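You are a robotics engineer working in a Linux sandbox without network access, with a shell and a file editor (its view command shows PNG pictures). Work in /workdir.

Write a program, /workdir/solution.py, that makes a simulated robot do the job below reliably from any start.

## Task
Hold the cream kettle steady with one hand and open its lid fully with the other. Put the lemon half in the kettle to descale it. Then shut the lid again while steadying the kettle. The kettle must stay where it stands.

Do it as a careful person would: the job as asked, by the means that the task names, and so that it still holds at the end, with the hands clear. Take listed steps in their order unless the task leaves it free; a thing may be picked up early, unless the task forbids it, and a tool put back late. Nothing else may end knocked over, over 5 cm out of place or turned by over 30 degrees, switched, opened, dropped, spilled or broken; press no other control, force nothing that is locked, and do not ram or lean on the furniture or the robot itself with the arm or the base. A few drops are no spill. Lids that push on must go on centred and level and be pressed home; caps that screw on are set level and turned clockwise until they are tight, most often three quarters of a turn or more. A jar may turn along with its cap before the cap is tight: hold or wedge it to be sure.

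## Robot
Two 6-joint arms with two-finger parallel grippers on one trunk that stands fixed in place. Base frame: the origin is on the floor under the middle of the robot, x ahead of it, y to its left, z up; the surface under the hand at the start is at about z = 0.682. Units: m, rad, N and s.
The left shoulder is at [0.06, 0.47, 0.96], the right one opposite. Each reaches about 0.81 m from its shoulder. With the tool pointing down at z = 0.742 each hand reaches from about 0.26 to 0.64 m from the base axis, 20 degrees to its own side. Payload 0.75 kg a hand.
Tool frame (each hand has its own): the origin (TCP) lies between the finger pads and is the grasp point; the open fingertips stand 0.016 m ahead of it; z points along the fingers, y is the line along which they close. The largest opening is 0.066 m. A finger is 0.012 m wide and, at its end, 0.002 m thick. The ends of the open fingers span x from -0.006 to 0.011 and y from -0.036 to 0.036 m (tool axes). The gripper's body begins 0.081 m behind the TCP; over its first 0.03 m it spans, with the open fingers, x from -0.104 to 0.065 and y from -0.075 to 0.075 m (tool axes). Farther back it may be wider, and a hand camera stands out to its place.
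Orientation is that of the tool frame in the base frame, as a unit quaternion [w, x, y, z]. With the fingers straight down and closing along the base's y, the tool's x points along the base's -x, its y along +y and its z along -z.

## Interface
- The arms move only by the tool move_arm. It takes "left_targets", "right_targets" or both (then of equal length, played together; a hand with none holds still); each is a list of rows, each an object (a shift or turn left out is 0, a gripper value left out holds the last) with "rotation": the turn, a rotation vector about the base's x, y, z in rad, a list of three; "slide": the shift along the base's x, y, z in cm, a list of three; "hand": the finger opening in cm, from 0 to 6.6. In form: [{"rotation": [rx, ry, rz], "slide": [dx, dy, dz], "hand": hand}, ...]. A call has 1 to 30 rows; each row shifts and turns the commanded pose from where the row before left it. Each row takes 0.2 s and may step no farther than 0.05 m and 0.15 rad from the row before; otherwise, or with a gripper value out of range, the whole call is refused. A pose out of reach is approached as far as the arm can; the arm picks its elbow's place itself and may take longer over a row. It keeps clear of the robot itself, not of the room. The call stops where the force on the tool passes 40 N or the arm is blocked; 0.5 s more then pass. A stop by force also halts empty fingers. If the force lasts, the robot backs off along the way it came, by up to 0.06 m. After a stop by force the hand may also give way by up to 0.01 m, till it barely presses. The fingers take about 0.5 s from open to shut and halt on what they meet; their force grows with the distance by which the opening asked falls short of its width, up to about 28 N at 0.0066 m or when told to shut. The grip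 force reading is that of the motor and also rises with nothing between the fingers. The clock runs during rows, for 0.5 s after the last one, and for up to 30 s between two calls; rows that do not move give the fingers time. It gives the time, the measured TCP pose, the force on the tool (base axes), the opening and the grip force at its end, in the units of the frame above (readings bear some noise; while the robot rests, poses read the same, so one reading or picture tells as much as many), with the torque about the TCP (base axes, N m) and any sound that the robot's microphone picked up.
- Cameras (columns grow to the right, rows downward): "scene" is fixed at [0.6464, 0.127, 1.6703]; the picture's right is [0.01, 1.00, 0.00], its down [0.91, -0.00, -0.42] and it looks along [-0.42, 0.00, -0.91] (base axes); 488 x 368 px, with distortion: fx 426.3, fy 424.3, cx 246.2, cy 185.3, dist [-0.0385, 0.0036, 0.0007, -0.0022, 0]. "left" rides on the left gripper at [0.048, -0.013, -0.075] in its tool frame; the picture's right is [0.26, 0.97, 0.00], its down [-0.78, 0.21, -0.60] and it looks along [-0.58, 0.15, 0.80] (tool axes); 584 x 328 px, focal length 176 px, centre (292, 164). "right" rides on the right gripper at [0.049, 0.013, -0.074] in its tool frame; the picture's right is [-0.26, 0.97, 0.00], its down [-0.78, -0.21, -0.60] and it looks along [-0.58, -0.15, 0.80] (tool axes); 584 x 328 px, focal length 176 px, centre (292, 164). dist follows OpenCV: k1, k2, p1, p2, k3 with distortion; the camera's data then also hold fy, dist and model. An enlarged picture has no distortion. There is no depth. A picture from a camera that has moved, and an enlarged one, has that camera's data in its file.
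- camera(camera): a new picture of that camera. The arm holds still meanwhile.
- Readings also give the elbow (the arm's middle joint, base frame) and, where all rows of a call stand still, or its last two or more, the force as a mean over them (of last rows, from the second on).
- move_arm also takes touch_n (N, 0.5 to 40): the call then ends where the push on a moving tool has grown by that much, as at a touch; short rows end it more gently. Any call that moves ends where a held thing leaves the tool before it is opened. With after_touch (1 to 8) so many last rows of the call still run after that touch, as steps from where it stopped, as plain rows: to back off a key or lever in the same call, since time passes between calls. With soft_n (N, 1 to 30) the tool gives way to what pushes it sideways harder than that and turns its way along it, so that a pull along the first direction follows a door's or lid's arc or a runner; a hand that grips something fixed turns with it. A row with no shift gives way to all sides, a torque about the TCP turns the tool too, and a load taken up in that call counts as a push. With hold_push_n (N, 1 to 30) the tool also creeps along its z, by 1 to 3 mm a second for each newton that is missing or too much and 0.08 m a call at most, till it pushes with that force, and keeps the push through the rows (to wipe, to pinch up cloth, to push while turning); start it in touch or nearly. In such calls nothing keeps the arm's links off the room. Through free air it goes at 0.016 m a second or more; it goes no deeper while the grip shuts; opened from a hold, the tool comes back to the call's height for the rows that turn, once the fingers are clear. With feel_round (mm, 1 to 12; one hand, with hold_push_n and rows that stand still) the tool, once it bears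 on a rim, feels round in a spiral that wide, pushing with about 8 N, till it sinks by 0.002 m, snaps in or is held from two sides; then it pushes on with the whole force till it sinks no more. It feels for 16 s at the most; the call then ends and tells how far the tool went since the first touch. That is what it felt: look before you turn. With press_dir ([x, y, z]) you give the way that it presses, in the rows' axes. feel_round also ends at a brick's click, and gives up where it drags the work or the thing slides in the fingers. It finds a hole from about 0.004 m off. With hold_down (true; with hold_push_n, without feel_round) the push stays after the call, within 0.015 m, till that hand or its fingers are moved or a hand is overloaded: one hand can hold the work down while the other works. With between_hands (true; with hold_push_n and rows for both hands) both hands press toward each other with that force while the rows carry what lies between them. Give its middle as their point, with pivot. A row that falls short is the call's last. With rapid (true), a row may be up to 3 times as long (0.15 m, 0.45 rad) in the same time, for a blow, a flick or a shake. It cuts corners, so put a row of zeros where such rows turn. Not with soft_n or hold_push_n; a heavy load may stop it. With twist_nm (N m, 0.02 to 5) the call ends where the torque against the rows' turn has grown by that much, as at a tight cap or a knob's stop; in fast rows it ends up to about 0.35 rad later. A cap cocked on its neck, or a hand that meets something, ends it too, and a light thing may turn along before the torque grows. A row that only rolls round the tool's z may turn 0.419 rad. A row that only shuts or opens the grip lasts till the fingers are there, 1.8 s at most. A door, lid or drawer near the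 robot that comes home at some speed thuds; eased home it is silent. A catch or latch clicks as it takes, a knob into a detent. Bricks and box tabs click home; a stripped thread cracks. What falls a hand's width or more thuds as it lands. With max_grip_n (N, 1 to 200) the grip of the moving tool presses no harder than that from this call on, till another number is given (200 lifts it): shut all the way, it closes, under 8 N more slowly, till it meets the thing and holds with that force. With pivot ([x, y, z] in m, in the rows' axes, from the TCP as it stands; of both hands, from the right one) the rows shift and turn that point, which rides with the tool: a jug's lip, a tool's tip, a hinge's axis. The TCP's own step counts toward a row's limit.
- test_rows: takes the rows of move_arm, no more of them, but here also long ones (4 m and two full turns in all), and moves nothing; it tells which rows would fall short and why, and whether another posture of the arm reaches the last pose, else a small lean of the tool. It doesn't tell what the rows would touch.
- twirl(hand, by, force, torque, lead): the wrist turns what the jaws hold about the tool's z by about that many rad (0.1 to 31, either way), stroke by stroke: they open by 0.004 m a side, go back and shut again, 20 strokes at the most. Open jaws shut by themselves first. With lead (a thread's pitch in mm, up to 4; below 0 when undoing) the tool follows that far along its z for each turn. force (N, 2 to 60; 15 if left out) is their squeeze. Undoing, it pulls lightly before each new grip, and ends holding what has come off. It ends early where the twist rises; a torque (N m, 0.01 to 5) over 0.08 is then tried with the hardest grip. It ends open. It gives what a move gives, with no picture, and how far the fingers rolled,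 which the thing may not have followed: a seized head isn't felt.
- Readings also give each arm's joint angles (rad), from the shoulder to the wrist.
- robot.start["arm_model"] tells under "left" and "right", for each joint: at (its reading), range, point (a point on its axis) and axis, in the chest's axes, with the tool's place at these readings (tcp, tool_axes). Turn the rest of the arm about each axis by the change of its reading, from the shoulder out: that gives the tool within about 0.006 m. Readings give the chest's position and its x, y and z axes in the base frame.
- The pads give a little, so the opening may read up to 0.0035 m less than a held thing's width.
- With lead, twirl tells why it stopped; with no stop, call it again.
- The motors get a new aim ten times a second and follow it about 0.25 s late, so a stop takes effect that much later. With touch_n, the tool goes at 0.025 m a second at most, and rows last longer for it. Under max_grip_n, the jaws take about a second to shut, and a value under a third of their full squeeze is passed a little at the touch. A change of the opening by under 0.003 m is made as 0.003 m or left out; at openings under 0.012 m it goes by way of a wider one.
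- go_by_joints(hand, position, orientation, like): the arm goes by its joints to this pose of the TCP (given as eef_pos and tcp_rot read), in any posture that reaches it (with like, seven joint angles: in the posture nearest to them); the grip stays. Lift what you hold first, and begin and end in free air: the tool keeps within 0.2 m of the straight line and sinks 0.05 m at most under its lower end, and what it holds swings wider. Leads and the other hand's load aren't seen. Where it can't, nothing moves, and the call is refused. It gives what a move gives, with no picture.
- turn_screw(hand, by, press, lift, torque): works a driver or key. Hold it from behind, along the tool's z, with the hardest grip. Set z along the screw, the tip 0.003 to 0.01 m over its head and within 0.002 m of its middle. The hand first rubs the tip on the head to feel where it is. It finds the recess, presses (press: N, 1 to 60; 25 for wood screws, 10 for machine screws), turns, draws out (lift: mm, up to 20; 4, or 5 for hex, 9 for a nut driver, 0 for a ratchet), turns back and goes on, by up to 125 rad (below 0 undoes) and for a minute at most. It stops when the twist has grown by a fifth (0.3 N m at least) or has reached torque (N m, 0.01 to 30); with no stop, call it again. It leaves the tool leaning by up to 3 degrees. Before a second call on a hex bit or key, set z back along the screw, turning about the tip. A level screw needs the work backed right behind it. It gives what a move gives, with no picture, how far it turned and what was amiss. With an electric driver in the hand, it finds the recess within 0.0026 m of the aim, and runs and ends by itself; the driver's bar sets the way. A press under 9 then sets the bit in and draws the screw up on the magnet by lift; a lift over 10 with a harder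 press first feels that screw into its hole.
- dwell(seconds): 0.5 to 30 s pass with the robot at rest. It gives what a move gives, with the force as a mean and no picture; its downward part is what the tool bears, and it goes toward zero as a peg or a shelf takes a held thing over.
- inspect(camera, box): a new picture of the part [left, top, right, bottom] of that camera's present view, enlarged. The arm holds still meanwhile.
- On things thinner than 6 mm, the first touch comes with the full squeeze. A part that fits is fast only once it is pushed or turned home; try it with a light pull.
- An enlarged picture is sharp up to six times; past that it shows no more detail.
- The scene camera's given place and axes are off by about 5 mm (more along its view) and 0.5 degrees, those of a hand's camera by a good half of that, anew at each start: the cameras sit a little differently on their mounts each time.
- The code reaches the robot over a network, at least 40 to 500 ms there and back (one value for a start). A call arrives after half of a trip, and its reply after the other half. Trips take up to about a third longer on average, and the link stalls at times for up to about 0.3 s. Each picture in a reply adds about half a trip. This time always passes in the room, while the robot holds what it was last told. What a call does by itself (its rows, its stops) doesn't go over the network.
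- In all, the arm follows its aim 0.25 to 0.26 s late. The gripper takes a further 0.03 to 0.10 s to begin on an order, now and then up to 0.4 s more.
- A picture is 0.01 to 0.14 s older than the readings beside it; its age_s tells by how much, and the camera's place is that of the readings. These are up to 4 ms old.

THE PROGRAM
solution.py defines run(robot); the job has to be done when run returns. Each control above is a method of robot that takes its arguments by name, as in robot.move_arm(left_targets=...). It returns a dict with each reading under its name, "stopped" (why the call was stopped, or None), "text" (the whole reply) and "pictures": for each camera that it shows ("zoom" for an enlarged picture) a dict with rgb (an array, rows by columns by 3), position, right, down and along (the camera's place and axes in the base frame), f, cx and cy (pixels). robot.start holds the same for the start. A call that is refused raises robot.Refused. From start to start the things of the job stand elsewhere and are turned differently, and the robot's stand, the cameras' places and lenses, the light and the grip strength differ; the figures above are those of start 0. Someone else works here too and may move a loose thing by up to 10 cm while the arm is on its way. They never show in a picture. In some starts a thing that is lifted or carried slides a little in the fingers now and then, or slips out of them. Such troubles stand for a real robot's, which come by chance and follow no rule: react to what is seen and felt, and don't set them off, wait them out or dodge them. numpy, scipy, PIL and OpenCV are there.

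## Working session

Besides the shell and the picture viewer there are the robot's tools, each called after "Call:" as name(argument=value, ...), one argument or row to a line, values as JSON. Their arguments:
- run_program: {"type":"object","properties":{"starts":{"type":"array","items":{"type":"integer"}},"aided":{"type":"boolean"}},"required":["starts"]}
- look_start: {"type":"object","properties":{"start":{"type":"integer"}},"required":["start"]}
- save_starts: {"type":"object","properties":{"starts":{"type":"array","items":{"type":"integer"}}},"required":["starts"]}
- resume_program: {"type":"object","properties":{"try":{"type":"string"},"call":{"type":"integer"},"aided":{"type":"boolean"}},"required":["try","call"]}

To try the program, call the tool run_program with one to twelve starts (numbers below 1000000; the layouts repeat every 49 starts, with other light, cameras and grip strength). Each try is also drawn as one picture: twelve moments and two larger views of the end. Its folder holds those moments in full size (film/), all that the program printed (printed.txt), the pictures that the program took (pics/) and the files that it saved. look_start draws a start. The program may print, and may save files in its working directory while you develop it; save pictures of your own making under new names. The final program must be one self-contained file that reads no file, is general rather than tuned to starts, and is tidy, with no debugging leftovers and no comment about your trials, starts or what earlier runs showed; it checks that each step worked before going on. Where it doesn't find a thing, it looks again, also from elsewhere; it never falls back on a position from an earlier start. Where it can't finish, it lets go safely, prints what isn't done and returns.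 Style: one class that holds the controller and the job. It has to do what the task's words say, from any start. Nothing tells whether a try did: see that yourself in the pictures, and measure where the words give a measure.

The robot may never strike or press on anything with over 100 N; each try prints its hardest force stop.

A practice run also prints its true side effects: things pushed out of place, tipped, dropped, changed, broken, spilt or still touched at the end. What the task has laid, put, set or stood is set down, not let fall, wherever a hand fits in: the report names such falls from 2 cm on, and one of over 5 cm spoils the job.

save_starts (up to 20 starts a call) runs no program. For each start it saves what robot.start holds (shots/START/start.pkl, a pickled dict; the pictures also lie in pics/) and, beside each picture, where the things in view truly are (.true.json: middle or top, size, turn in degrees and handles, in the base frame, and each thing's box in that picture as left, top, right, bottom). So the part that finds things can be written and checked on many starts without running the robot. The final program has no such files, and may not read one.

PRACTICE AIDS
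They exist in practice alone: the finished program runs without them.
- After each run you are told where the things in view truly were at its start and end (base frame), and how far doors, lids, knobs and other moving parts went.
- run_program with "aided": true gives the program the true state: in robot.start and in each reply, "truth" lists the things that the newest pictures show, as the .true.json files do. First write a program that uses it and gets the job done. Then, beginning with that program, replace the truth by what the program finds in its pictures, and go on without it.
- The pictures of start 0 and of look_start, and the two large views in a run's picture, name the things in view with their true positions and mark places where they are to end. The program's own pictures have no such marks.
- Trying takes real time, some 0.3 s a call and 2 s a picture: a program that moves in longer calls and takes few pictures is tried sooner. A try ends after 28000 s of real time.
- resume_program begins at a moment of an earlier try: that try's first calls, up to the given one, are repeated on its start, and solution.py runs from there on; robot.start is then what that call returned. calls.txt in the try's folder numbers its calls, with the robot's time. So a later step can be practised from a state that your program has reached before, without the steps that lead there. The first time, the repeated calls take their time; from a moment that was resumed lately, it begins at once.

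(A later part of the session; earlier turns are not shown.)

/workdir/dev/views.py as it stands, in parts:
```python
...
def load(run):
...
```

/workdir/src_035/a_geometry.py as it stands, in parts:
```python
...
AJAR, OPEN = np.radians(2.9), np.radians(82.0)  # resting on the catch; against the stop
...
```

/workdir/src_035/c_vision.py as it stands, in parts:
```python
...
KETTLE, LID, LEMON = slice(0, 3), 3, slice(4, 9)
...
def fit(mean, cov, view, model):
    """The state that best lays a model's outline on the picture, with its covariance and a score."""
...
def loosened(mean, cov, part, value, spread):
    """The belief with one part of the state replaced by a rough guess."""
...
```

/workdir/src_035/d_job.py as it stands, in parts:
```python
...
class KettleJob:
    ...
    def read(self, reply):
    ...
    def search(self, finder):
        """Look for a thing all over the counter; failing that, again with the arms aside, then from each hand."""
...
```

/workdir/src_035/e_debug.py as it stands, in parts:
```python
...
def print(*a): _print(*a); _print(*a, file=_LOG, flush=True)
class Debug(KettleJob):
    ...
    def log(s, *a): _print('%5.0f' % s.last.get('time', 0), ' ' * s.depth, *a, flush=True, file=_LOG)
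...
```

View /workdir/runs/035_start12/film.png

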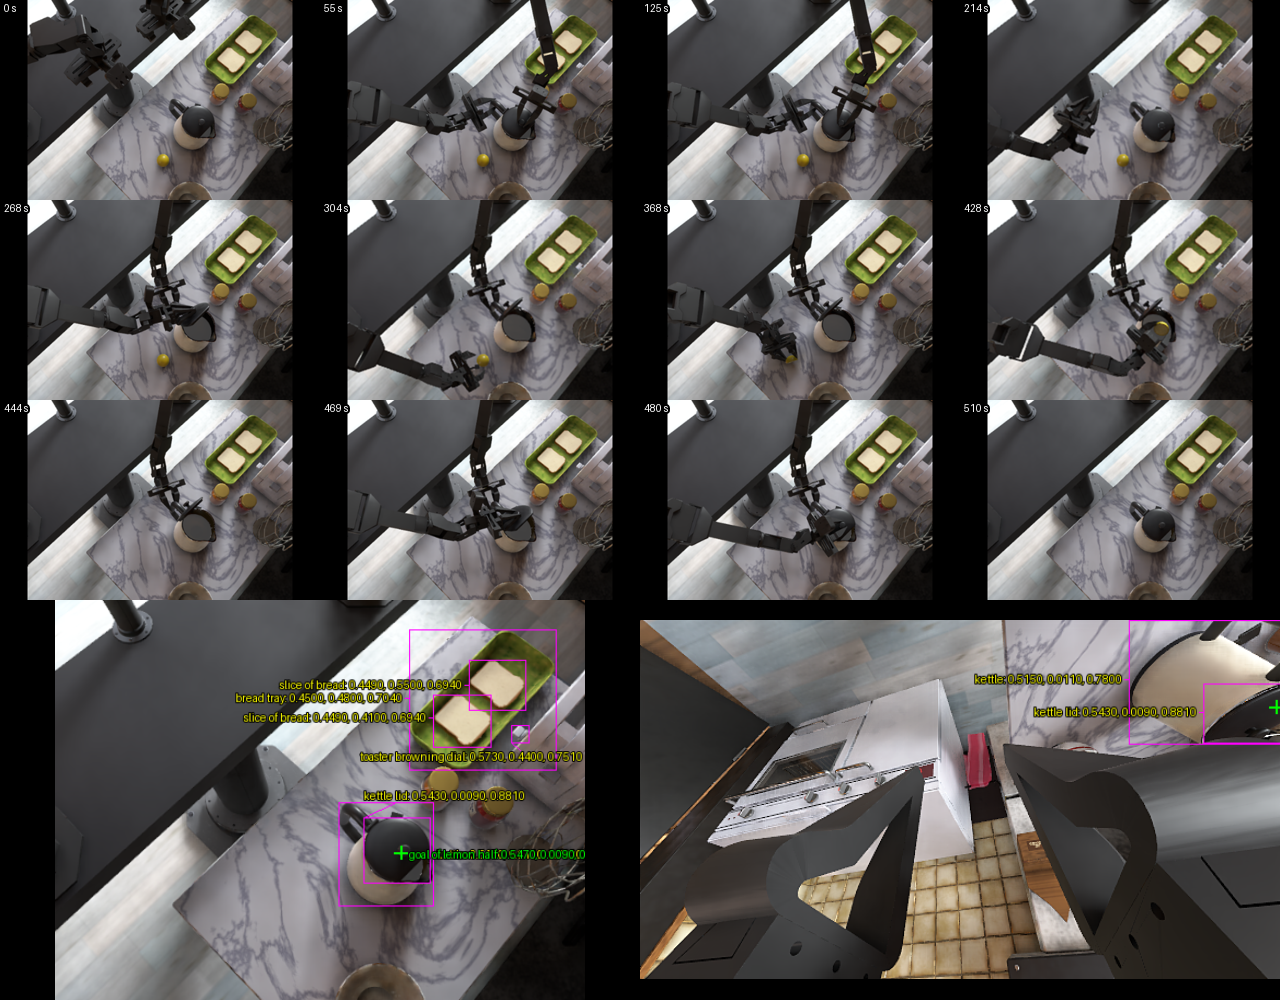

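```bash
cd /workdir; grep -n -A75 "> shut_lid" runs/035_start47/log.txt | cut -c1-200 | head -100; echo; grep -E "plan|> |!!|Setback|gap|TRUE after" runs/035_start42/log.txt | cut -c1-170 | sed -n '/after open_lid/,/> shut_lid/p'
```

```text
137:  216  > shut_lid
138-  216   > hold_kettle
139-  216    plan right 2.5 {'at': 6.0, 'azimuth': 285.0, 'elevation': 12.0, 'flip': 1.0, 'roll': 0.0, 'shy': -0.003}
140-  217    gap r 0.044 -> 0.0435 0.0
141-  224    see 39 right 0.44 n181 s3 ok lw0.32 K [0.45  0.132 5.61 ] lid 81.9 L [ 0.376 -0.057 -0.089  0.178  1.   ] [-5. -0. -3. 28. -8. 19.]
142-  227    move r err [ 0.4 -0.7 -0.6] calls 1 F22 strain 1.1
143-  227    see 40 right 0.41 n155 s3 ok lw0.34 K [0.45  0.133 5.61 ] lid 81.9 L [ 0.376 -0.057 -0.089  0.178  1.   ] [ -7.   3.  -3.  30. -19.  19.]
144-  229    move r err [-0.5  0.5  1.9] calls 1 F24 strain 2.2
145-  230    gap r 0.0 -> 0.023 30.8
146-  232    lean r [-1.5  0.  -5. ] moved [ 1.1  0.2 -0.2] F12 gap 0.0224
147-  232   TRUE after hold_kettle K [0.473, 0.112] -39.0 tilt 0 lid 81.8 L [0.429, 0.137, 0.709] tilt 180
148-  232   see 41 scene 0.49 n273 s0 ok lw0.43 K [0.45  0.133 5.61 ] lid 82.5 L [ 0.376 -0.057 -0.089  0.178  1.   ] 
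149-  232   > lower_with_fingers
150-  232    knob {'azimuth': 3.14, 'elevation': 1.36, 'follow': 0.0, 'flip': 1.0, 'sweep': 0.2}
151-  234    gap l 0.066 -> 0.0659 0.0
152-  238    see 42 left 0.38 n251 s5 ok lw0.25 K [0.45  0.133 5.605] lid 81.9 L [ 0.376 -0.057 -0.09   0.178  1.   ] [ -9. -18.  16.  18. -22.  -7.]
153-  240    move l err [-0.6  1.1 -0. ] calls 1 F21 strain 1.4
154-  240    see 43 left 0.40 n237 s2 ok lw0.25 K [0.451 0.133 5.602] lid 81.9 L [ 0.376 -0.057 -0.09   0.178  1.   ] [ -8. -18.  17.  16. -24. -12.]
155-  241    move l err [-0.6  0.2  1.5] calls 1 F22 strain 1.8
156-  242    gap l 0.042 -> 0.0426 2.0
157-  247    follow l err [ 0.6  0.6 -1.7] F21 strain [-0.3 -0.5  1.7]
158-  247    TRUE  K [0.473, 0.112] -39.0 tilt 0 lid 46.5
159-  248    gap l 0.066 -> 0.0659 0.0
160-  254    follow l err [-0.6 -0.5 -0.6] F6 strain [0.1 0.1 0. ]
161-  254    TRUE  K [0.473, 0.112] -39.0 tilt 0 lid 9.3
162-  256    follow l err [ 1.   1.7 -2.3] F17 strain [-0.9 -0.2  2.1]
163-  256    TRUE  K [0.473, 0.112] -39.0 tilt 0 lid 2.9
164-  259    move l err [ 0.3 -0.4 -0.9] calls 1 F17 strain 1.0
165-  259    see 44 scene 0.43 n251 s2 ok lw0.22 K [0.45  0.133 5.61 ] lid 80.7 L [ 0.376 -0.057 -0.09   0.178  1.   ] 
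166-  259   TRUE after lower_with_fingers K [0.473, 0.112] -39.0 tilt 0 lid 2.9
167-  259  TRUE after shut_lid K [0.473, 0.112] -39.0 tilt 0 lid 2.9
168-Setback while trying to shut the lid: the finger did not hook the lid
169-  259  > recover
170-  266   gap r 0.044 -> 0.0438 0.0
171-  270   move r err [-1.1  0.6 -0.4] calls 1 F17 strain 1.2
172-  277   see 45 scene 0.42 n307 s0 ok lw0.14 K [0.45  0.132 5.61 ] lid 82.0 L [ 0.376 -0.057 -0.09   0.178  1.   ] 
173-  277   see 46 scene 0.56 n320 s0 ok lw0.62 K [0.45  0.132 5.611] lid 3.2 L [ 0.376 -0.057 -0.09   0.178  1.   ] 
174-  277  TRUE after recover K [0.473, 0.112] -39.0 tilt 0 lid 2.9
175:  277  > shut_lid
176-  277   > hold_kettle
177-  277    plan right 2.7 {'at': 6.0, 'azimuth': 285.0, 'elevation': 12.0, 'flip': 1.0, 'roll': 0.0, 'shy': -0.003}
178-  288    see 47 right 0.49 n135 s1 ok lw0.28 K [0.45  0.132 5.609] lid 3.1 L [ 0.376 -0.057 -0.09   0.178  1.   ] [ -7.   2.  -3.  26. -16.  17.]
179-  291    move r err [ 0.3 -0.  -1.2] calls 1 F21 strain 1.1
180-  291    see 48 right 0.43 n108 s1 ok lw0.24 K [0.45  0.132 5.609] lid 3.4 L [ 0.376 -0.057 -0.09   0.178  1.   ] [ -6.   3.  -4.  29. -16.  17.]
181-  294    move r err [-0.3 -1.  -0.9] calls 1 F24 strain 1.3
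182-  295    gap r 0.0 -> 0.0234 30.4
183-  297    lean r [-1.5  0.  -5. ] moved [-0.3  0.5 -0.1] F18 gap 0.023
184-  297   TRUE after hold_kettle K [0.473, 0.112] -39.0 tilt 0 lid 2.9
185-  297   see 49 scene 0.57 n281 s0 ok lw0.62 K [0.45  0.132 5.61 ] lid 3.1 L [ 0.376 -0.057 -0.09   0.178  1.   ] 
186-  297   > grip_knob
187-  297    knob {'azimuth': 3.14, 'elevation': 1.36, 'follow': 0.0, 'flip': 1.0, 'sweep': 0.2}
188-  299    gap l 0.048 -> 0.048 0.1
189-  302    see 50 left 0.55 n167 s5 ok lw0.58 K [0.45  0.132 5.61 ] lid 3.6 L [ 0.376 -0.057 -0.09   0.177  1.   ] [ -9. -13.  17.  13. -32. -13.]
190-  303    move l err [-1.3 -1.1  1.1] calls 1 F9 strain 2.7
191-  303    see 51 left 0.49 n123 s1 ok lw0.52 K [0.45  0.132 5.609] lid 3.5 L [ 0.376 -0.057 -0.09   0.178  1.   ] [ -9. -10.  12.  12. -30. -15.]
192-  305    move l err [-0.2  0.6  0.2] calls 1 F8 strain 0.6
193-  306    gap l 0.0 -> 0.0214 30.6
194-  306   TRUE after grip_knob K [0.474, 0.112] -39.0 tilt 0 lid 2.7
195-  306   > press_home
196-  307    lean l [-0.8  0.  -4. ] moved [-0.4  0.  -0.6] F19 gap 0.0214
197-  308    lean l [-1.4  0.  -7. ] moved [-1.   0.  -1.2] F17 gap 0.0214
198-  309    !!  ['heard: click'] {'left': 17, 'right': 12}
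199-  309    lean l [ -2.   0. -10.] moved [-2.   0.1 -4.8] F17 gap 0.0211
200-  309   TRUE after press_home K [0.474, 0.112] -39.0 tilt 0 lid -0.0
201-  312   gap l 0.044 -> 0.0442 0.1
202-  314   move l err [-0.2  0.5  0.1] calls 1 F10 strain 1.1
203-  314   see 52 left 0.56 n177 s0 ok lw0.56 K [0.45  0.132 5.609] lid 0.7 L [ 0.376 -0.057 -0.09   0.178  1.   ] [ -9.  -9.  12.  13. -31. -15.]
204-  314  TRUE after shut_lid K [0.474, 0.112] -39.0 tilt 0 lid -0.0
205-  320  gap r 0.044 -> 0.0442 0.0
206-  324  move r err [1.2 0.6 0.4] calls 1 F21 strain 1.4
207-Done.
208-real 953 s, robot 330 s

   71  TRUE after open_lid K [0.464, 0.13] -76.0 tilt 0 lid 81.8 L [0.372, -0.137, 0.695] tilt 0
   74  gap r 0.044 -> 0.0438 0.0
   83  > pick_lemon
   83   plan right 11.1 {'place': 14.0, 'azimuth': 270.0, 'flip': -1.0, 'elevation': 48.0, 'dip': 8.0, 'roll': -180.0, 'x': 0.404, 'y': 0.01}
   90   gap r 0.066 -> 0.0659 0.0
   96  TRUE after pick_lemon K [0.464, 0.129] -76.0 tilt 0 lid 81.8 L [0.357, -0.072, 0.695] tilt 0
  104  > pick_lemon
  104   plan right 10.8 {'place': 14.0, 'azimuth': 270.0, 'flip': 1.0, 'elevation': 44.0, 'dip': 0.0, 'roll': -180.0, 'x': 0.402, 'y': 0.006}
  124   gap r 0.0 -> 0.0477 9.2
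  124  TRUE after pick_lemon K [0.464, 0.129] -76.0 tilt 0 lid 81.8 L [0.358, -0.071, 0.695] tilt 0
  124  > shift_lemon
  127   !! stopped in row 8 (right hand): the held thing left the tool; the commanded  [] {'left': 5, 'right': 3}
  128   gap r 0.06 -> 0.0602 0.0
  128  TRUE after shift_lemon K [0.464, 0.129] -76.0 tilt 0 lid 81.8 L [0.364, -0.076, 0.695] tilt 0
Setback with the lemon: the right hand lost its hold
  137  > pick_lemon
  137   plan right 10.7 {'place': 14.0, 'azimuth': 270.0, 'flip': -1.0, 'elevation': 48.0, 'dip': 8.0, 'roll': -180.0, 'x': 0.402, 'y': 0.006}
  144   gap r 0.066 -> 0.0659 0.1
  157   gap r 0.0 -> 0.0496 8.1
  157  TRUE after pick_lemon K [0.464, 0.129] -76.0 tilt 0 lid 81.8 L [0.365, -0.076, 0.695] tilt 0
  157  > shift_lemon
  162   !! stopped in row 21 (right hand): the held thing left the tool; the commanded [] {'left': 1, 'right': 2}
  163   gap r 0.06 -> 0.0602 0.1
  163  TRUE after shift_lemon K [0.464, 0.129] -76.0 tilt 0 lid 81.8 L [0.398, -0.012, 0.695] tilt 0
Setback with the lemon: the right hand lost its hold
  171  > pick_lemon
  171   plan right 10.1 {'place': 14.0, 'azimuth': 270.0, 'flip': -1.0, 'elevation': 48.0, 'dip': 8.0, 'roll': -180.0, 'x': 0.402, 'y': 0.006}
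  177   gap r 0.066 -> 0.0659 0.0
  190   gap r 0.0 -> 0.0483 8.4
  190  TRUE after pick_lemon K [0.464, 0.129] -76.0 tilt 0 lid 81.8 L [0.4, -0.012, 0.695] tilt 0
  190  > shift_lemon
  193   !! stopped in row 12 (right hand): the held thing left the tool; the commanded [] {'left': 1, 'right': 1}
  194   gap r 0.06 -> 0.0598 0.1
  194  TRUE after shift_lemon K [0.464, 0.129] -76.0 tilt 0 lid 81.8 L [0.4, -0.001, 0.695] tilt 0
Setback with the lemon: the right hand lost its hold
  202  > pick_lemon
  202   plan right 10.1 {'place': 14.0, 'azimuth': 270.0, 'flip': -1.0, 'elevation': 48.0, 'dip': 8.0, 'roll': -180.0, 'x': 0.402, 'y': 0.006}
  208   gap r 0.066 -> 0.0659 0.1
  222   gap r 0.0 -> 0.049 9.1
  222  TRUE after pick_lemon K [0.464, 0.129] -76.0 tilt 0 lid 81.8 L [0.4, 0.0, 0.695] tilt 0
  222  > shift_lemon
  242   gap r 0.066 -> 0.0653 0.0
  242  TRUE after shift_lemon K [0.464, 0.129] -76.0 tilt 0 lid 81.8 L [0.42, -0.039, 0.695] tilt 169
  252  > pick_lemon
  252   plan left 6.5 {'azimuth': 160.0, 'elevation': 50.0, 'flip': -1.0}
  256   gap l 0.066 -> 0.0659 0.1
  270   gap l 0.0 -> 0.0445 9.0
  270  TRUE after pick_lemon K [0.464, 0.129] -76.0 tilt 0 lid 81.8 L [0.449, -0.031, 0.697] tilt 146
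  270  > drop_lemon
  272   plan left 0.4 {'azimuth': 180.0, 'elevation': 57.0, 'flip': 1.0, 'height': 0.0, 'ahead': 0.008, 'shy': 0.003, 'roll': 0.0}
  275   !! stopped in row 5 (left hand): the held thing left the tool; the commanded p [] {'left': 1, 'right': 4}
  276   gap l 0.06 -> 0.0602 0.1
  276  TRUE after drop_lemon K [0.464, 0.129] -76.0 tilt 0 lid 81.8 L [0.425, -0.068, 0.696] tilt 150
Setback with the lemon: the left hand lost its hold
  281  > pick_lemon
  281   plan left 5.7 {'azimuth': 120.0, 'elevation': 57.0, 'flip': 1.0}
  285   gap l 0.066 -> 0.0659 0.0
  300   gap l 0.0 -> 0.0458 8.3
  300  TRUE after pick_lemon K [0.464, 0.129] -76.0 tilt 0 lid 81.8 L [0.424, -0.072, 0.695] tilt 167
  300  > drop_lemon
  302   plan left 0.8 {'azimuth': 200.0, 'elevation': 57.0, 'flip': 1.0, 'height': 0.0, 'ahead': 0.008, 'shy': 0.003, 'roll': 0.0}
  322   gap l 0.06 -> 0.0602 0.0
  325  TRUE after drop_lemon K [0.464, 0.129] -76.0 tilt 0 lid 81.8 L [0.45, 0.173, 0.709] tilt 166
  330  > shut_lid
```

```bash
cd /workdir; cat dev/views.py; sed -n '/ 252  > pick_lemon/,/ 276  TRUE after drop/p' runs/035_start42/log.txt | cut -c1-200; ls runs | cut -d_ -f1 | uniq -c | tail -14; ls runs/023_start*/views.pkl | wc -l
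```

```text
import sys,glob;sys.path.insert(0,'/workdir/dev')
from off import *
def upgrade(m,c):
    if len(m)==39: return m,c
    idx=[0,1,2,3,4,5]+([8] if len(m)==37 else [])+list(range(9,39))
    M=np.zeros(39);C=np.eye(39)*1e-8;M[idx]=m;C[np.ix_(idx,idx)]=c;return M,C
def load(run):
    out=[]
    for v in pickle.load(open(f'/workdir/runs/{run}/views.pkl','rb')):
        pic=dict(v['picture']);pic['rgb']=cv2.imdecode(pic['rgb'],1)
        J,G,cam,car=v['joints'],v['gaps'],v['camera'],v['carrier']
        def obstacles(state,J=J,G=G,cam=cam,car=car):
            b=[arm_balls(h,J[h]+state[SLACK[h]],G[h])[:18 if h==cam else None] for h in HANDS]
            r=[BALL_RADII[:len(x)] for x in b]
            if car: b.append([forward(car,J[car]+state[SLACK[car]])[0]]);r.append([.03])
            return np.vstack(b),np.concatenate(r)
        m,c=upgrade(v['mean'],v['cov'])
        out.append(SimpleNamespace(n=v['n'],run=run,camera=cam,picture=pic,joints=J.get(cam),gap=G.get(cam),obstacles=obstacles,mean=m,cov=c,truth=v['truth'],J=J,G=G,carrier=car,zoom=cam=='scene' and 'dist' not in pic))
    return out
  252  > pick_lemon
  252   plan left 6.5 {'azimuth': 160.0, 'elevation': 50.0, 'flip': -1.0}
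  256   gap l 0.066 -> 0.0659 0.1
  261   see 47 left 0.56 n114 s2 ok K [0.458 0.158 4.954] lid 82.0 L [ 0.456 -0.029 -0.268  0.487  1.   ] [-15.  -5.   1.  41.  -1.  78.]
  263   move l err [-0.6 -1.2  0.9] calls 1 F21 strain 1.3
  263   see 48 left 0.60 n110 s0 ok K [0.458 0.158 4.954] lid 82.0 L [ 0.455 -0.029 -0.261  0.479  1.   ] [-14.  -3.   1.  41.  -1.  78.]
  264   move l err [-0.6 -1.1  1.5] calls 1 F23 strain 1.8
  264   see 49 left 0.60 n107 s1 ok K [0.458 0.158 4.954] lid 82.0 L [ 0.454 -0.028 -0.26   0.501  1.   ] [-14.  -1.   1.  40.  -1.  78.]
  266   move l err [0.7 0.8 1.1] calls 1 F21 strain 1.4
  266   follow l err [-0.9  0.1 -0.2] F23 strain [0.6 0.1 0.2]
  266   TRUE  K [0.464, 0.129] -76.0 tilt 0 lid 81.8 L [0.449, -0.031, 0.697] tilt 146
  270   gap l 0.0 -> 0.0445 9.0
  270  TRUE after pick_lemon K [0.464, 0.129] -76.0 tilt 0 lid 81.8 L [0.449, -0.031, 0.697] tilt 146
  270  > drop_lemon
  272   move l err [-0.2 -0.2 -0. ] calls 1 F24 strain 0.5
  272   plan left 0.4 {'azimuth': 180.0, 'elevation': 57.0, 'flip': 1.0, 'height': 0.0, 'ahead': 0.008, 'shy': 0.003, 'roll': 0.0}
  275   !! stopped in row 5 (left hand): the held thing left the tool; the commanded p [] {'left': 1, 'right': 4}
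  276   gap l 0.06 -> 0.0602 0.1
  276  TRUE after drop_lemon K [0.464, 0.129] -76.0 tilt 0 lid 81.8 L [0.425, -0.068, 0.696] tilt 150
      6 022
     12 023
     12 024
      1 025
      2 026
      3 027
     12 028
     12 029
      1 030
     12 031
      8 032
      6 033
      4 034
     12 035
12
```

```bash
cd /workdir; cat dev/lemons.py | head -30; python dev/lemons.py 028 029 031 035 | cut -c1-170 | tail -130
```

```text
import glob,re,sys
for f in sorted(glob.glob('runs/0[2-9]*_start*/log.txt')):
    if len(sys.argv)>1 and not any(a in f for a in sys.argv[1:]): continue
    L=open(f).read().splitlines(); print(f.split('/')[1])
    for i,l in enumerate(L):
        if '> pick_lemon' in l:
            o=''
            for m in L[i+1:]:
                if '> pick_lemon' in m or '> shut_lid' in m or '> recover' in m: break
                if ' plan ' in m: p=eval(m[m.index('{'):]); o+=' [%s %s az%d el%d%s]'%(m.split()[2][0],m.split()[3],p['azimuth'],p['elevation'],' roll%d'%p['roll'] if 'place' in p else ' h%d'%(p['height']*1e3) if 'height' in p else '')
                if re.search(r'gap \w 0.0 ->',m): o+=' g%.1f/%.0f'%(1e3*float(m.split()[-2]),float(m.split()[-1]))
                if '!!' in m: o+=' LOST'+re.search(r'row \d+|$',m)[0][3:] if 'left the' in m else ' STOP'
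                t=re.search(r'after (pick|shift|drop)_lemon.*L (\[.*)',m)
                if t: o+=' '+t[1][0]+t[2].replace(' ','').replace('0.','.').replace('tilt','t')
            print('  ',l.split()[0],o)
   122  [r 11.1 az270 el44 roll-180] g47.8/9 p[.36,-.145,.695]t0 s[.357,-.041,.696]t161
   176  [l 1.7 az120 el65] g44.3/9 p[.356,-.043,.695]t167 [l 1.3 az240 el35 h12] d[.521,.133,.711]t146
029_start21
   88  [r 12.3 az195 el48 roll180] g44.6/9 p[.514,-.041,.695]t0 LOST 11 s[.404,-.031,.695]t0
   132  [r 10.5 az270 el44 roll-180] g49.7/7 p[.405,-.031,.695]t0 s[.353,-.002,.695]t168
   181  [l 0.5 az170 el65] g46.1/8 p[.35,-.002,.695]t173 [l 2.2 az240 el35 h12] d[.497,.106,.716]t115
029_start22
   96  [r 11.9 az195 el48 roll180] g48.2/8 p[.518,-.033,.695]t0 s[.372,.013,.696]t151
   148  [l 2.9 az240 el85] g45.4/8 p[.36,.037,.695]t166 [l 0.8 az230 el57 h0] d[.45,.157,.709]t169
029_start23
   94  [r 7.1 az180 el48 roll180] g47.7/8 p[.464,-.107,.696]t0 LOST 29 s[.429,-.104,.695]t0
   145  [r 6.8 az180 el48 roll180] g48.0/8 p[.428,-.102,.695]t0 s[.376,-.075,.696]t159
   201  [r 0.2 az190 el65] g43.8/10 p[.379,-.063,.696]t166 [r 1.7 az140 el35 h12] d[.362,.124,.709]t180
029_start24
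   107  [r 10.4 az255 el44 roll-180] g48.6/8 p[.427,-.143,.695]t0 s[.408,-.177,.695]t171
   152  [r 0.1 az290 el65] g46.4/8 p[.411,-.174,.695]t178 [r 3.7 az100 el25 h12] d[.424,.085,.709]t167
029_start26
   94  [r 9.7 az270 el44 roll-180] g46.7/8 p[.381,-.056,.696]t0 s[.355,-.063,.696]t159
   137  [l 1.4 az150 el57] g45.8/8 p[.356,-.059,.695]t180 [l 0.9 az180 el70 h0] d[.407,.126,.709]t180
029_start28
   100  [r 9.1 az180 el44 roll180] p[.544,-.238,.695]t0
   126  [r 9.6 az180 el44 roll180] g46.0/8 p[.543,-.239,.695]t0 LOST 24 s[.536,-.205,.695]t0
   164  [r 9.5 az180 el44 roll180] g47.6/7 p[.536,-.204,.695]t0 s[.491,-.194,.695]t165
   209  [r 0.4 az160 el65] g46.4/8 p[.495,-.193,.695]t178 [r 2.1 az240 el35 h12] d[.407,.07,.709]t180
029_start46
   98  [r 5.9 az180 el44 roll180] g47.9/9 p[.531,-.148,.695]t0 LOST 17 s[.499,-.16,.695]t0
   144  [r 5.4 az180 el44 roll180] g48.8/8 p[.5,-.16,.696]t0 LOST 9 s[.494,-.16,.695]t0
   191  [r 5.4 az255 el48 roll-180] g48.5/8 p[.496,-.161,.695]t0 LOST 8 s[.48,-.165,.695]t0
   229  [r 5.2 az255 el48 roll-180] g49.2/8 p[.482,-.165,.695]t0 LOST 13 s[.478,-.161,.695]t0
   268  [r 5.2 az255 el48 roll-180] p[.54,-.18,.695]t0
   292  [r 5.9 az180 el44 roll180] g47.9/8 p[.541,-.18,.695]t0 LOST 27 s[.516,-.16,.695]t0
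   339  [r 5.6 az180 el44 roll180] g48.5/6 p[.516,-.158,.695]t0 s[.442,-.149,.702]t112
   400  [r 0.3 az230 el75] g46.9/8 p[.469,-.131,.697]t146 [r 0.7 az220 el57 h0] d[.34,.012,.709]t180
029_start9
   108  [r 9.4 az270 el44 roll-180] g48.4/8 p[.447,-.123,.695]t0 s[.356,-.042,.696]t152
   154  [l 0.9 az100 el65] g46.4/8 p[.355,-.04,.695]t167 [l 0.6 az200 el57 h0] d[.541,.177,.709]t178
031_start13
   101  [r 7.0 az180 el44 roll180] g47.3/9 p[.533,-.139,.695]t0 s[.459,-.146,.696]t152
   164  [r 0.5 az220 el75] g45.6/8 p[.469,-.133,.695]t173 [r 1.3 az210 el45 h12] d[.429,.049,.709]t167
031_start17
   114  [r 9.8 az180 el48 roll180] g48.6/7 p[.454,-.133,.695]t0 s[.412,-.13,.696]t154
   166  [r 0.4 az100 el85] g46.8/7 p[.416,-.125,.695]t169 [r 2.8 az240 el25 h12] d[.463,.142,.716]t114
031_start21
   83  [r 12.3 az195 el48 roll180] g48.2/8 p[.514,-.042,.695]t0 LOST 4 s[.407,.044,.695]t0
   118  [r 11.2 az270 el44 roll180] g46.8/8 p[.406,.044,.695]t0 s[.351,-.001,.695]t172
   164  [l 0.5 az100 el75] g46.1/8 p[.352,.0,.695]t178 [l 1.7 az240 el35 h12] d[.508,.15,.709]t180
031_start22
   94  [r 12.0 az195 el48 roll180] g48.2/8 p[.516,-.031,.695]t0 LOST 6 s[.508,-.033,.695]t0
   126  [r 11.6 az195 el48 roll180] g47.7/7 p[.506,-.03,.696]t0 s[.372,-.025,.695]t172
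   186  [l 0.8 az130 el75] g46.1/8 p[.365,-.005,.695]t167 [l 0.8 az230 el57 h0] d[.445,.166,.709]t167
031_start30
   76  [r 5.9 az270 el44 roll-180] g48.2/8 p[.341,-.104,.695]t0 s[.357,-.158,.696]t156
   123  [r 0.1 az290 el75] g46.9/7 p[.353,-.157,.695]t166 [r 1.1 az170 el45 h12] d[.348,.12,.716]t117
031_start31
   94  [r 10.2 az270 el44 roll-180] g48.5/8 p[.391,-.102,.695]t0 LOST 27 s[.386,-.056,.695]t0
   133  [r 10.1 az270 el44 roll-180] g45.7/8 p[.388,-.057,.695]t0 s[.366,-.1,.697]t147
   184  [l 4.2 az110 el57] g45.0/9 p[.376,-.091,.696]t167 [l 0.4 az180 el57 h0] d[.425,.142,.709]t180
031_start33
   102  [r 7.7 az285 el44 roll-180] p[.323,-.242,.695]t0
   124  [r 7.9 az285 el44 roll-180] g50.0/9 p[.323,-.242,.695]t0 s[.387,-.212,.696]t155
   169  [r 0.1 az260 el85] g46.1/8 p[.388,-.206,.695]t169 [r 0.7 az230 el57 h0] d[.447,.006,.709]t180
031_start34
   91  [r 9.3 az270 el44 roll-180] g48.5/9 p[.33,-.149,.695]t0 s[.361,-.049,.697]t149
   137  [l 2.2 az80 el57] g46.2/8 p[.359,-.042,.695]t177 [l 0.4 az180 el57 h0] d[.483,.234,.709]t180
031_start37
   103  [r 9.4 az270 el44 roll-180] g48.2/8 p[.41,-.131,.695]t0 LOST 15 s[.383,-.065,.695]t0
   144  [r 8.8 az270 el44 roll-180] g47.9/9 p[.384,-.065,.695]t0 s[.353,-.028,.695]t168
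   196  [l 0.6 az90 el65] g46.2/8 p[.354,-.028,.695]t167 [l 0.5 az190 el57 h0] d[.509,.177,.709]t180
031_start39
   89  [r 8.6 az270 el44 roll-180] g48.0/9 p[.374,.005,.695]t0 LOST 30 s[.407,-.05,.695]t0
   134  [r 7.9 az270 el48 roll-180] g48.0/10 p[.407,-.05,.695]t0 LOST 16 s[.431,-.049,.695]t0
   179  [r 8.3 az270 el48 roll-180] g47.6/9 p[.435,-.049,.696]t1 s[.448,-.092,.695]t171
   232  [r 0.5 az190 el65] g46.0/8 p[.474,-.092,.697]t146 [r 2.9 az220 el35 h12] d[.387,.138,.709]t180
031_start7
   222  [r 12.0 az270 el44 roll-180] p[.315,-.042,.695]t0
   242  [r 12.0 az270 el44 roll-180] g45.1/8 p[.318,-.044,.695]t0 LOST 4 s[.315,-.05,.695]t0
   274  [r 12.0 az270 el44 roll-180] g45.2/7 p[.318,-.052,.695]t0 LOST 4 s[.316,-.057,.695]t0
   308  [r 12.0 az270 el44 roll-180] g45.8/8 p[.319,-.059,.695]t0 LOST 15 s[.356,-.071,.695]t0
   345  [r 11.8 az270 el48 roll-180] g48.0/8 p[.356,-.07,.695]t0 LOST 16 s[.36,-.07,.695]t0
   378  [r 11.8 az270 el48 roll-180] g46.0/9 p[.36,-.071,.695]t0 LOST 30 s[.375,-.06,.695]t0
   415  [r 11.8 az270 el48 roll-180] g48.2/7 p[.373,-.06,.695]t0 s[.402,-.105,.696]t150
   463  [r 0.7 az330 el85] g44.9/8 p[.41,-.099,.695]t168 [r 4.9 az100 el25 h12] d[.419,.123,.709]t180
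031_start9
   104  [r 9.4 az270 el44 roll-180] g47.6/8 p[.446,-.123,.695]t0 s[.355,-.043,.697]t148
   151  [l 0.9 az100 el65] g46.4/8 p[.353,-.039,.695]t167 [l 0.6 az200 el57 h0] d[.54,.174,.709]t180
035_start0
   92  [r 11.6 az270 el44 roll180] g49.0/7 p[.468,-.033,.695]t0 s[.357,-.047,.697]t148
   130  [l 1.3 az150 el65] g46.2/7 p[.354,-.039,.695]t171 [l 1.2 az220 el57 h0] d[.453,.132,.709]t180
035_start12
   286  [r 15.0 az255 el53 roll-180] g49.0/8 p[.533,-.156,.695]t0 LOST 10 s[.521,-.174,.695]t0
   323  [r 14.7 az180 el44 roll180] g47.9/8 p[.521,-.174,.695]t0 s[.465,-.169,.696]t154
   382  [r 0.2 az260 el65] g45.6/8 p[.474,-.165,.695]t167 [r 9.5 az90 el15 h12] d[.557,.021,.709]t179
035_start21
   105  [r 12.1 az195 el48 roll180] g47.2/9 p[.515,-.041,.696]t0 s[.367,-.013,.696]t163
   152  [l 1.5 az170 el65] g46.1/8 p[.364,.005,.695]t166 [l 2.0 az240 el35 h12] d[.508,.12,.709]t180
035_start22
   110  [r 12.1 az195 el48 roll180] g47.0/8 p[.519,-.035,.696]t0 s[.346,-.026,.702]t111
   186  [l 1.7 az110 el85] g47.0/8 p[.356,-.001,.697]t146 [l 0.8 az230 el57 h0] d[.431,.144,.709]t180
035_start24
   127  [r 10.4 az255 el44 roll-180] g48.6/8 p[.426,-.143,.695]t0 s[.41,-.179,.696]t159
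   172  [r 0.3 az270 el57] g45.7/7 p[.412,-.177,.695]t167 [r 3.6 az100 el25 h12] d[.42,.095,.709]t180
035_start40
   104  [r 18.0 az270 el48 roll180] g47.9/9 p[.523,-.126,.695]t0 s[.377,-.095,.695]t176
   154  [l 5.2 az150 el50] STOP g46.4/8 p[.374,-.094,.695]t167 [l 0.4 az180 el57 h0] d[.433,.083,.709]t180
035_start41
   102  [r 5.9 az255 el48 roll-180] g47.5/8 p[.455,-.174,.695]t0 s[.453,-.212,.696]t155
   163  [r 0.0 az220 el85] g46.0/8 p[.454,-.207,.695]t180 [r 1.3 az140 el45 h12] d[.48,.018,.709]t180
035_start42
   83  [r 11.1 az270 el48 roll-180] p[.357,-.072,.695]t0
   104  [r 10.8 az270 el44 roll-180] g47.7/9 p[.358,-.071,.695]t0 LOST 8 s[.364,-.076,.695]t0
   137  [r 10.7 az270 el48 roll-180] g49.6/8 p[.365,-.076,.695]t0 LOST 21 s[.398,-.012,.695]t0
   171  [r 10.1 az270 el48 roll-180] g48.3/8 p[.4,-.012,.695]t0 LOST 12 s[.4,-.001,.695]t0
   202  [r 10.1 az270 el48 roll-180] g49.0/9 p[.4,.0,.695]t0 s[.42,-.039,.695]t169
   252  [l 6.5 az160 el50] g44.5/9 p[.449,-.031,.697]t146 [l 0.4 az180 el57 h0] LOST 5 d[.425,-.068,.696]t150
   281  [l 5.7 az120 el57] g45.8/8 p[.424,-.072,.695]t167 [l 0.8 az200 el57 h0] d[.45,.173,.709]t166
035_start45
   80  [r 6.2 az270 el44 roll-180] p[.481,-.153,.695]t0
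   107  [r 6.0 az180 el48 roll180] g48.8/8 p[.482,-.151,.696]t1 s[.429,-.121,.696]t154
   155  [r 0.2 az270 el65] g46.4/8 p[.433,-.116,.695]t166 [r 1.3 az240 el35 h12] d[.43,.05,.709]t168
035_start47
   102  [r 10.9 az180 el48 roll180] p[.422,-.033,.695]t0
   123  [r 11.9 az270 el44 roll-180] g49.3/7 p[.424,-.033,.695]t0 s[.368,-.071,.697]t145
   174  [l 2.9 az150 el57] g45.8/6 p[.37,-.059,.695]t167 [l 0.7 az210 el57 h0] d[.429,.137,.709]t180
035_start48
   94  [r 13.6 az180 el48 roll180] p[.422,-.045,.695]t0
   111  [r 13.6 az270 el48 roll-180] g49.0/8 p[.423,-.044,.695]t0 s[.448,-.119,.7]t127
   158  [r 0.5 az210 el75] g46.5/7 p[.468,-.103,.696]t152 [r 6.1 az110 el15 h24] d[.452,.103,.709]t0
035_start7
   99  [r 12.2 az270 el44 roll-180] g47.8/7 p[.345,-.124,.695]t0 s[.35,-.106,.696]t160
   137  [r 0.5 az290 el65] g44.1/7 p[.357,-.1,.695]t166 [r 5.0 az100 el25 h12] d[.419,.11,.709]t180
```

```bash
cd /workdir/dev; cat > t_lid.py <<'EOF'
from views import *
import re
out=[]
for run in sorted(glob.glob('/workdir/runs/0*_start*')):
    name=run.split('/')[-1]
    if name[:3] not in sys.argv[1:]: continue
    try: V=load(name)
    except Exception as e: continue
    L=open(run+'/log.txt').read().splitlines()
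    for v in V:
        if not v.zoom: continue
        span=v.picture['rgb'].shape[1]/v.picture['f']
        if span<0.3: continue
        i=[k for k,l in enumerate(L) if re.search(r'see %d scene'%v.n,l)]
        if not i: continue
        near=sorted([(abs(k-i[0]),float(re.search(r'lid (-?[\d.]+)',l).group(1))) for k,l in enumerate(L) if 'TRUE' in l and re.search(r'tilt \d+ lid',l)])
        if not near: continue
        cov=v.cov.copy(); cov[[0,1,2],[0,1,2]]+=np.square([.001,.001,.015])
        up=fit(*loosened(v.mean,cov,LID,OPEN,.02),v,kettle_outline); dn=fit(*loosened(v.mean,cov,LID,min(v.mean[LID],AJAR),.02),v,kettle_outline)
        if not up.score or not dn.score: print(name,v.n,'nofit');continue
        r=(name,v.n,near[0][1],np.degrees(v.mean[3]),np.degrees(v.mean[2])%360,up.score,up.lid_weights.size,up.lid_weights.mean(),dn.score,dn.lid_weights.size,dn.lid_weights.mean())
        print('%s %d true %.0f belief %.0f yaw %.0f up %.2f n%d lw %.2f | dn %.2f n%d lw %.2f'%r,flush=True)
EOF
(python t_lid.py 023 024 028 > /tmp/lid1.txt &  python t_lid.py 029 031 035 > /tmp/lid2.txt; wait); cat /tmp/lid1.txt /tmp/lid2.txt > /tmp/lid.txt; wc -l /tmp/lid.txt; echo OPEN lowest; awk '$4>60' /tmp/lid.txt | sort -k13 -n | head -20; echo DOWN highest; awk '$4<10' /tmp/lid.txt | sort -k13 -n -r | head -20
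```

```text
471 /tmp/lid.txt
OPEN lowest
035_start41 16 true 82 belief 82 yaw 107 up 0.46 n83 lw 0.25 | dn 0.48 n84 lw 0.37
035_start41 19 true 82 belief 82 yaw 107 up 0.46 n85 lw 0.27 | dn 0.48 n84 lw 0.37
035_start41 25 true 82 belief 82 yaw 108 up 0.46 n85 lw 0.27 | dn 0.48 n84 lw 0.38
028_start35 17 true 82 belief 82 yaw 357 up 0.42 n88 lw 0.28 | dn 0.41 n83 lw 0.41
029_start9 16 true 82 belief 82 yaw 282 up 0.51 n81 lw 0.28 | dn 0.54 n84 lw 0.48
024_start27 35 true 82 belief 82 yaw 311 up 0.48 n79 lw 0.29 | dn 0.44 n84 lw 0.32
028_start35 43 true 82 belief 82 yaw 355 up 0.44 n88 lw 0.29 | dn 0.41 n83 lw 0.36
031_start9 36 true 82 belief 82 yaw 283 up 0.52 n84 lw 0.29 | dn 0.55 n84 lw 0.48
023_start19 44 true 82 belief 82 yaw 265 up 0.49 n81 lw 0.30 | dn 0.42 n83 lw 0.25
028_start35 26 true 82 belief 82 yaw 355 up 0.43 n88 lw 0.30 | dn 0.40 n83 lw 0.39
028_start35 32 true 82 belief 82 yaw 355 up 0.44 n88 lw 0.30 | dn 0.40 n83 lw 0.38
028_start4 41 true 82 belief 82 yaw 306 up 0.48 n85 lw 0.30 | dn 0.45 n83 lw 0.39
029_start26 23 true 82 belief 82 yaw 272 up 0.51 n78 lw 0.30 | dn 0.44 n83 lw 0.34
031_start9 16 true 82 belief 82 yaw 283 up 0.53 n84 lw 0.30 | dn 0.54 n84 lw 0.47
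023_start1 16 true 82 belief 82 yaw 2 up 0.34 n73 lw 0.31 | dn 0.39 n86 lw 0.38
023_start19 20 true 82 belief 82 yaw 265 up 0.49 n81 lw 0.31 | dn 0.41 n83 lw 0.24
023_start19 32 true 82 belief 82 yaw 265 up 0.49 n81 lw 0.31 | dn 0.41 n83 lw 0.25
023_start19 38 true 82 belief 82 yaw 265 up 0.49 n81 lw 0.31 | dn 0.41 n83 lw 0.25
024_start27 19 true 82 belief 82 yaw 310 up 0.47 n79 lw 0.31 | dn 0.44 n84 lw 0.33
024_start27 25 true 82 belief 82 yaw 311 up 0.48 n79 lw 0.31 | dn 0.43 n84 lw 0.32
DOWN highest
035_start47 44 true 3 belief 3 yaw 321 up 0.43 n59 lw 0.22 | dn 0.55 n84 lw 0.61
035_start47 49 true 3 belief 3 yaw 321 up 0.43 n66 lw 0.17 | dn 0.57 n84 lw 0.62
024_start32 36 true 3 belief 3 yaw 15 up 0.40 n69 lw 0.17 | dn 0.52 n84 lw 0.52
024_start3 36 true 3 belief 3 yaw 15 up 0.38 n82 lw 0.15 | dn 0.50 n85 lw 0.53
035_start47 46 true 3 belief 82 yaw 321 up 0.43 n59 lw 0.13 | dn 0.56 n84 lw 0.62
031_start17 39 true 3 belief 3 yaw 331 up 0.37 n61 lw 0.13 | dn 0.51 n84 lw 0.60
035_start47 8 true -0 belief 0 yaw 321 up 0.40 n59 lw 0.12 | dn 0.53 n83 lw 0.64
029_start17 43 true -0 belief 1 yaw 328 up 0.35 n61 lw 0.12 | dn 0.51 n84 lw 0.63
035_start45 41 true 3 belief 3 yaw 22 up 0.45 n87 lw 0.11 | dn 0.60 n83 lw 0.60
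035_start41 36 true 3 belief 3 yaw 107 up 0.41 n84 lw 0.11 | dn 0.56 n84 lw 0.54
035_start24 8 true -0 belief 0 yaw 173 up 0.47 n61 lw 0.11 | dn 0.58 n84 lw 0.64
029_start24 8 true -0 belief 0 yaw 173 up 0.47 n62 lw 0.11 | dn 0.58 n84 lw 0.64
029_start17 51 true -0 belief 1 yaw 327 up 0.36 n61 lw 0.11 | dn 0.52 n84 lw 0.63
024_start27 8 true -0 belief 0 yaw 311 up 0.41 n75 lw 0.11 | dn 0.55 n84 lw 0.61
023_start1 36 true 3 belief 3 yaw 357 up 0.41 n70 lw 0.11 | dn 0.53 n86 lw 0.53
031_start17 8 true -0 belief -0 yaw 331 up 0.38 n61 lw 0.10 | dn 0.52 n84 lw 0.65
029_start17 8 true -0 belief -0 yaw 331 up 0.38 n61 lw 0.10 | dn 0.52 n84 lw 0.65
029_start17 40 true -0 belief 3 yaw 328 up 0.37 n61 lw 0.10 | dn 0.51 n84 lw 0.65
028_start11 36 true 3 belief 3 yaw 1 up 0.41 n80 lw 0.10 | dn 0.57 n85 lw 0.62
024_start27 38 true 3 belief 3 yaw 311 up 0.43 n75 lw 0.10 | dn 0.57 n84 lw 0.59
```

```bash
awk '$4>60{printf "%.2f %s\n",$13/$19,$0}' /tmp/lid.txt | sort -n | head -6; awk '$4<10{printf "%.2f %s\n",$13/$19,$0}' /tmp/lid.txt | sort -rn | head -6; awk '$4>=10 && $4<=60' /tmp/lid.txt | head; grep -c nofit /tmp/lid.txt; awk '$4>60' /tmp/lid.txt | sort -k11 -n | head -3;  awk '$4<10' /tmp/lid.txt | sort -k19 -n | head -3
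```

```text
0.58 029_start9 16 true 82 belief 82 yaw 282 up 0.51 n81 lw 0.28 | dn 0.54 n84 lw 0.48
0.60 031_start9 36 true 82 belief 82 yaw 283 up 0.52 n84 lw 0.29 | dn 0.55 n84 lw 0.48
0.63 023_start36 13 true 82 belief 82 yaw 152 up 0.53 n83 lw 0.33 | dn 0.57 n84 lw 0.52
0.63 023_start36 32 true 82 belief 82 yaw 153 up 0.54 n81 lw 0.33 | dn 0.57 n84 lw 0.52
0.64 031_start9 16 true 82 belief 82 yaw 283 up 0.53 n84 lw 0.30 | dn 0.54 n84 lw 0.47
0.67 029_start9 36 true 82 belief 82 yaw 283 up 0.53 n84 lw 0.31 | dn 0.55 n84 lw 0.46
0.36 035_start47 44 true 3 belief 3 yaw 321 up 0.43 n59 lw 0.22 | dn 0.55 n84 lw 0.61
0.33 024_start32 36 true 3 belief 3 yaw 15 up 0.40 n69 lw 0.17 | dn 0.52 n84 lw 0.52
0.28 024_start3 36 true 3 belief 3 yaw 15 up 0.38 n82 lw 0.15 | dn 0.50 n85 lw 0.53
0.27 035_start47 49 true 3 belief 3 yaw 321 up 0.43 n66 lw 0.17 | dn 0.57 n84 lw 0.62
0.22 031_start17 39 true 3 belief 3 yaw 331 up 0.37 n61 lw 0.13 | dn 0.51 n84 lw 0.60
0.21 035_start47 46 true 3 belief 82 yaw 321 up 0.43 n59 lw 0.13 | dn 0.56 n84 lw 0.62
024_start25 55 true 48 belief 3 yaw 346 up 0.36 n63 lw 0.12 | dn 0.38 n77 lw 0.20
0
023_start0 13 true 82 belief 82 yaw 213 up 0.52 n78 lw 0.48 | dn 0.46 n87 lw 0.33
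023_start0 16 true 82 belief 82 yaw 214 up 0.51 n78 lw 0.48 | dn 0.45 n87 lw 0.32
023_start0 22 true 82 belief 82 yaw 214 up 0.52 n78 lw 0.48 | dn 0.46 n87 lw 0.33
035_start12 14 true 3 belief -1 yaw 178 up 0.39 n82 lw 0.02 | dn 0.51 n86 lw 0.42
031_start30 36 true 3 belief 3 yaw 97 up 0.33 n87 lw 0.04 | dn 0.46 n83 lw 0.43
031_start30 8 true -0 belief 0 yaw 98 up 0.35 n90 lw 0.04 | dn 0.46 n83 lw 0.44
```

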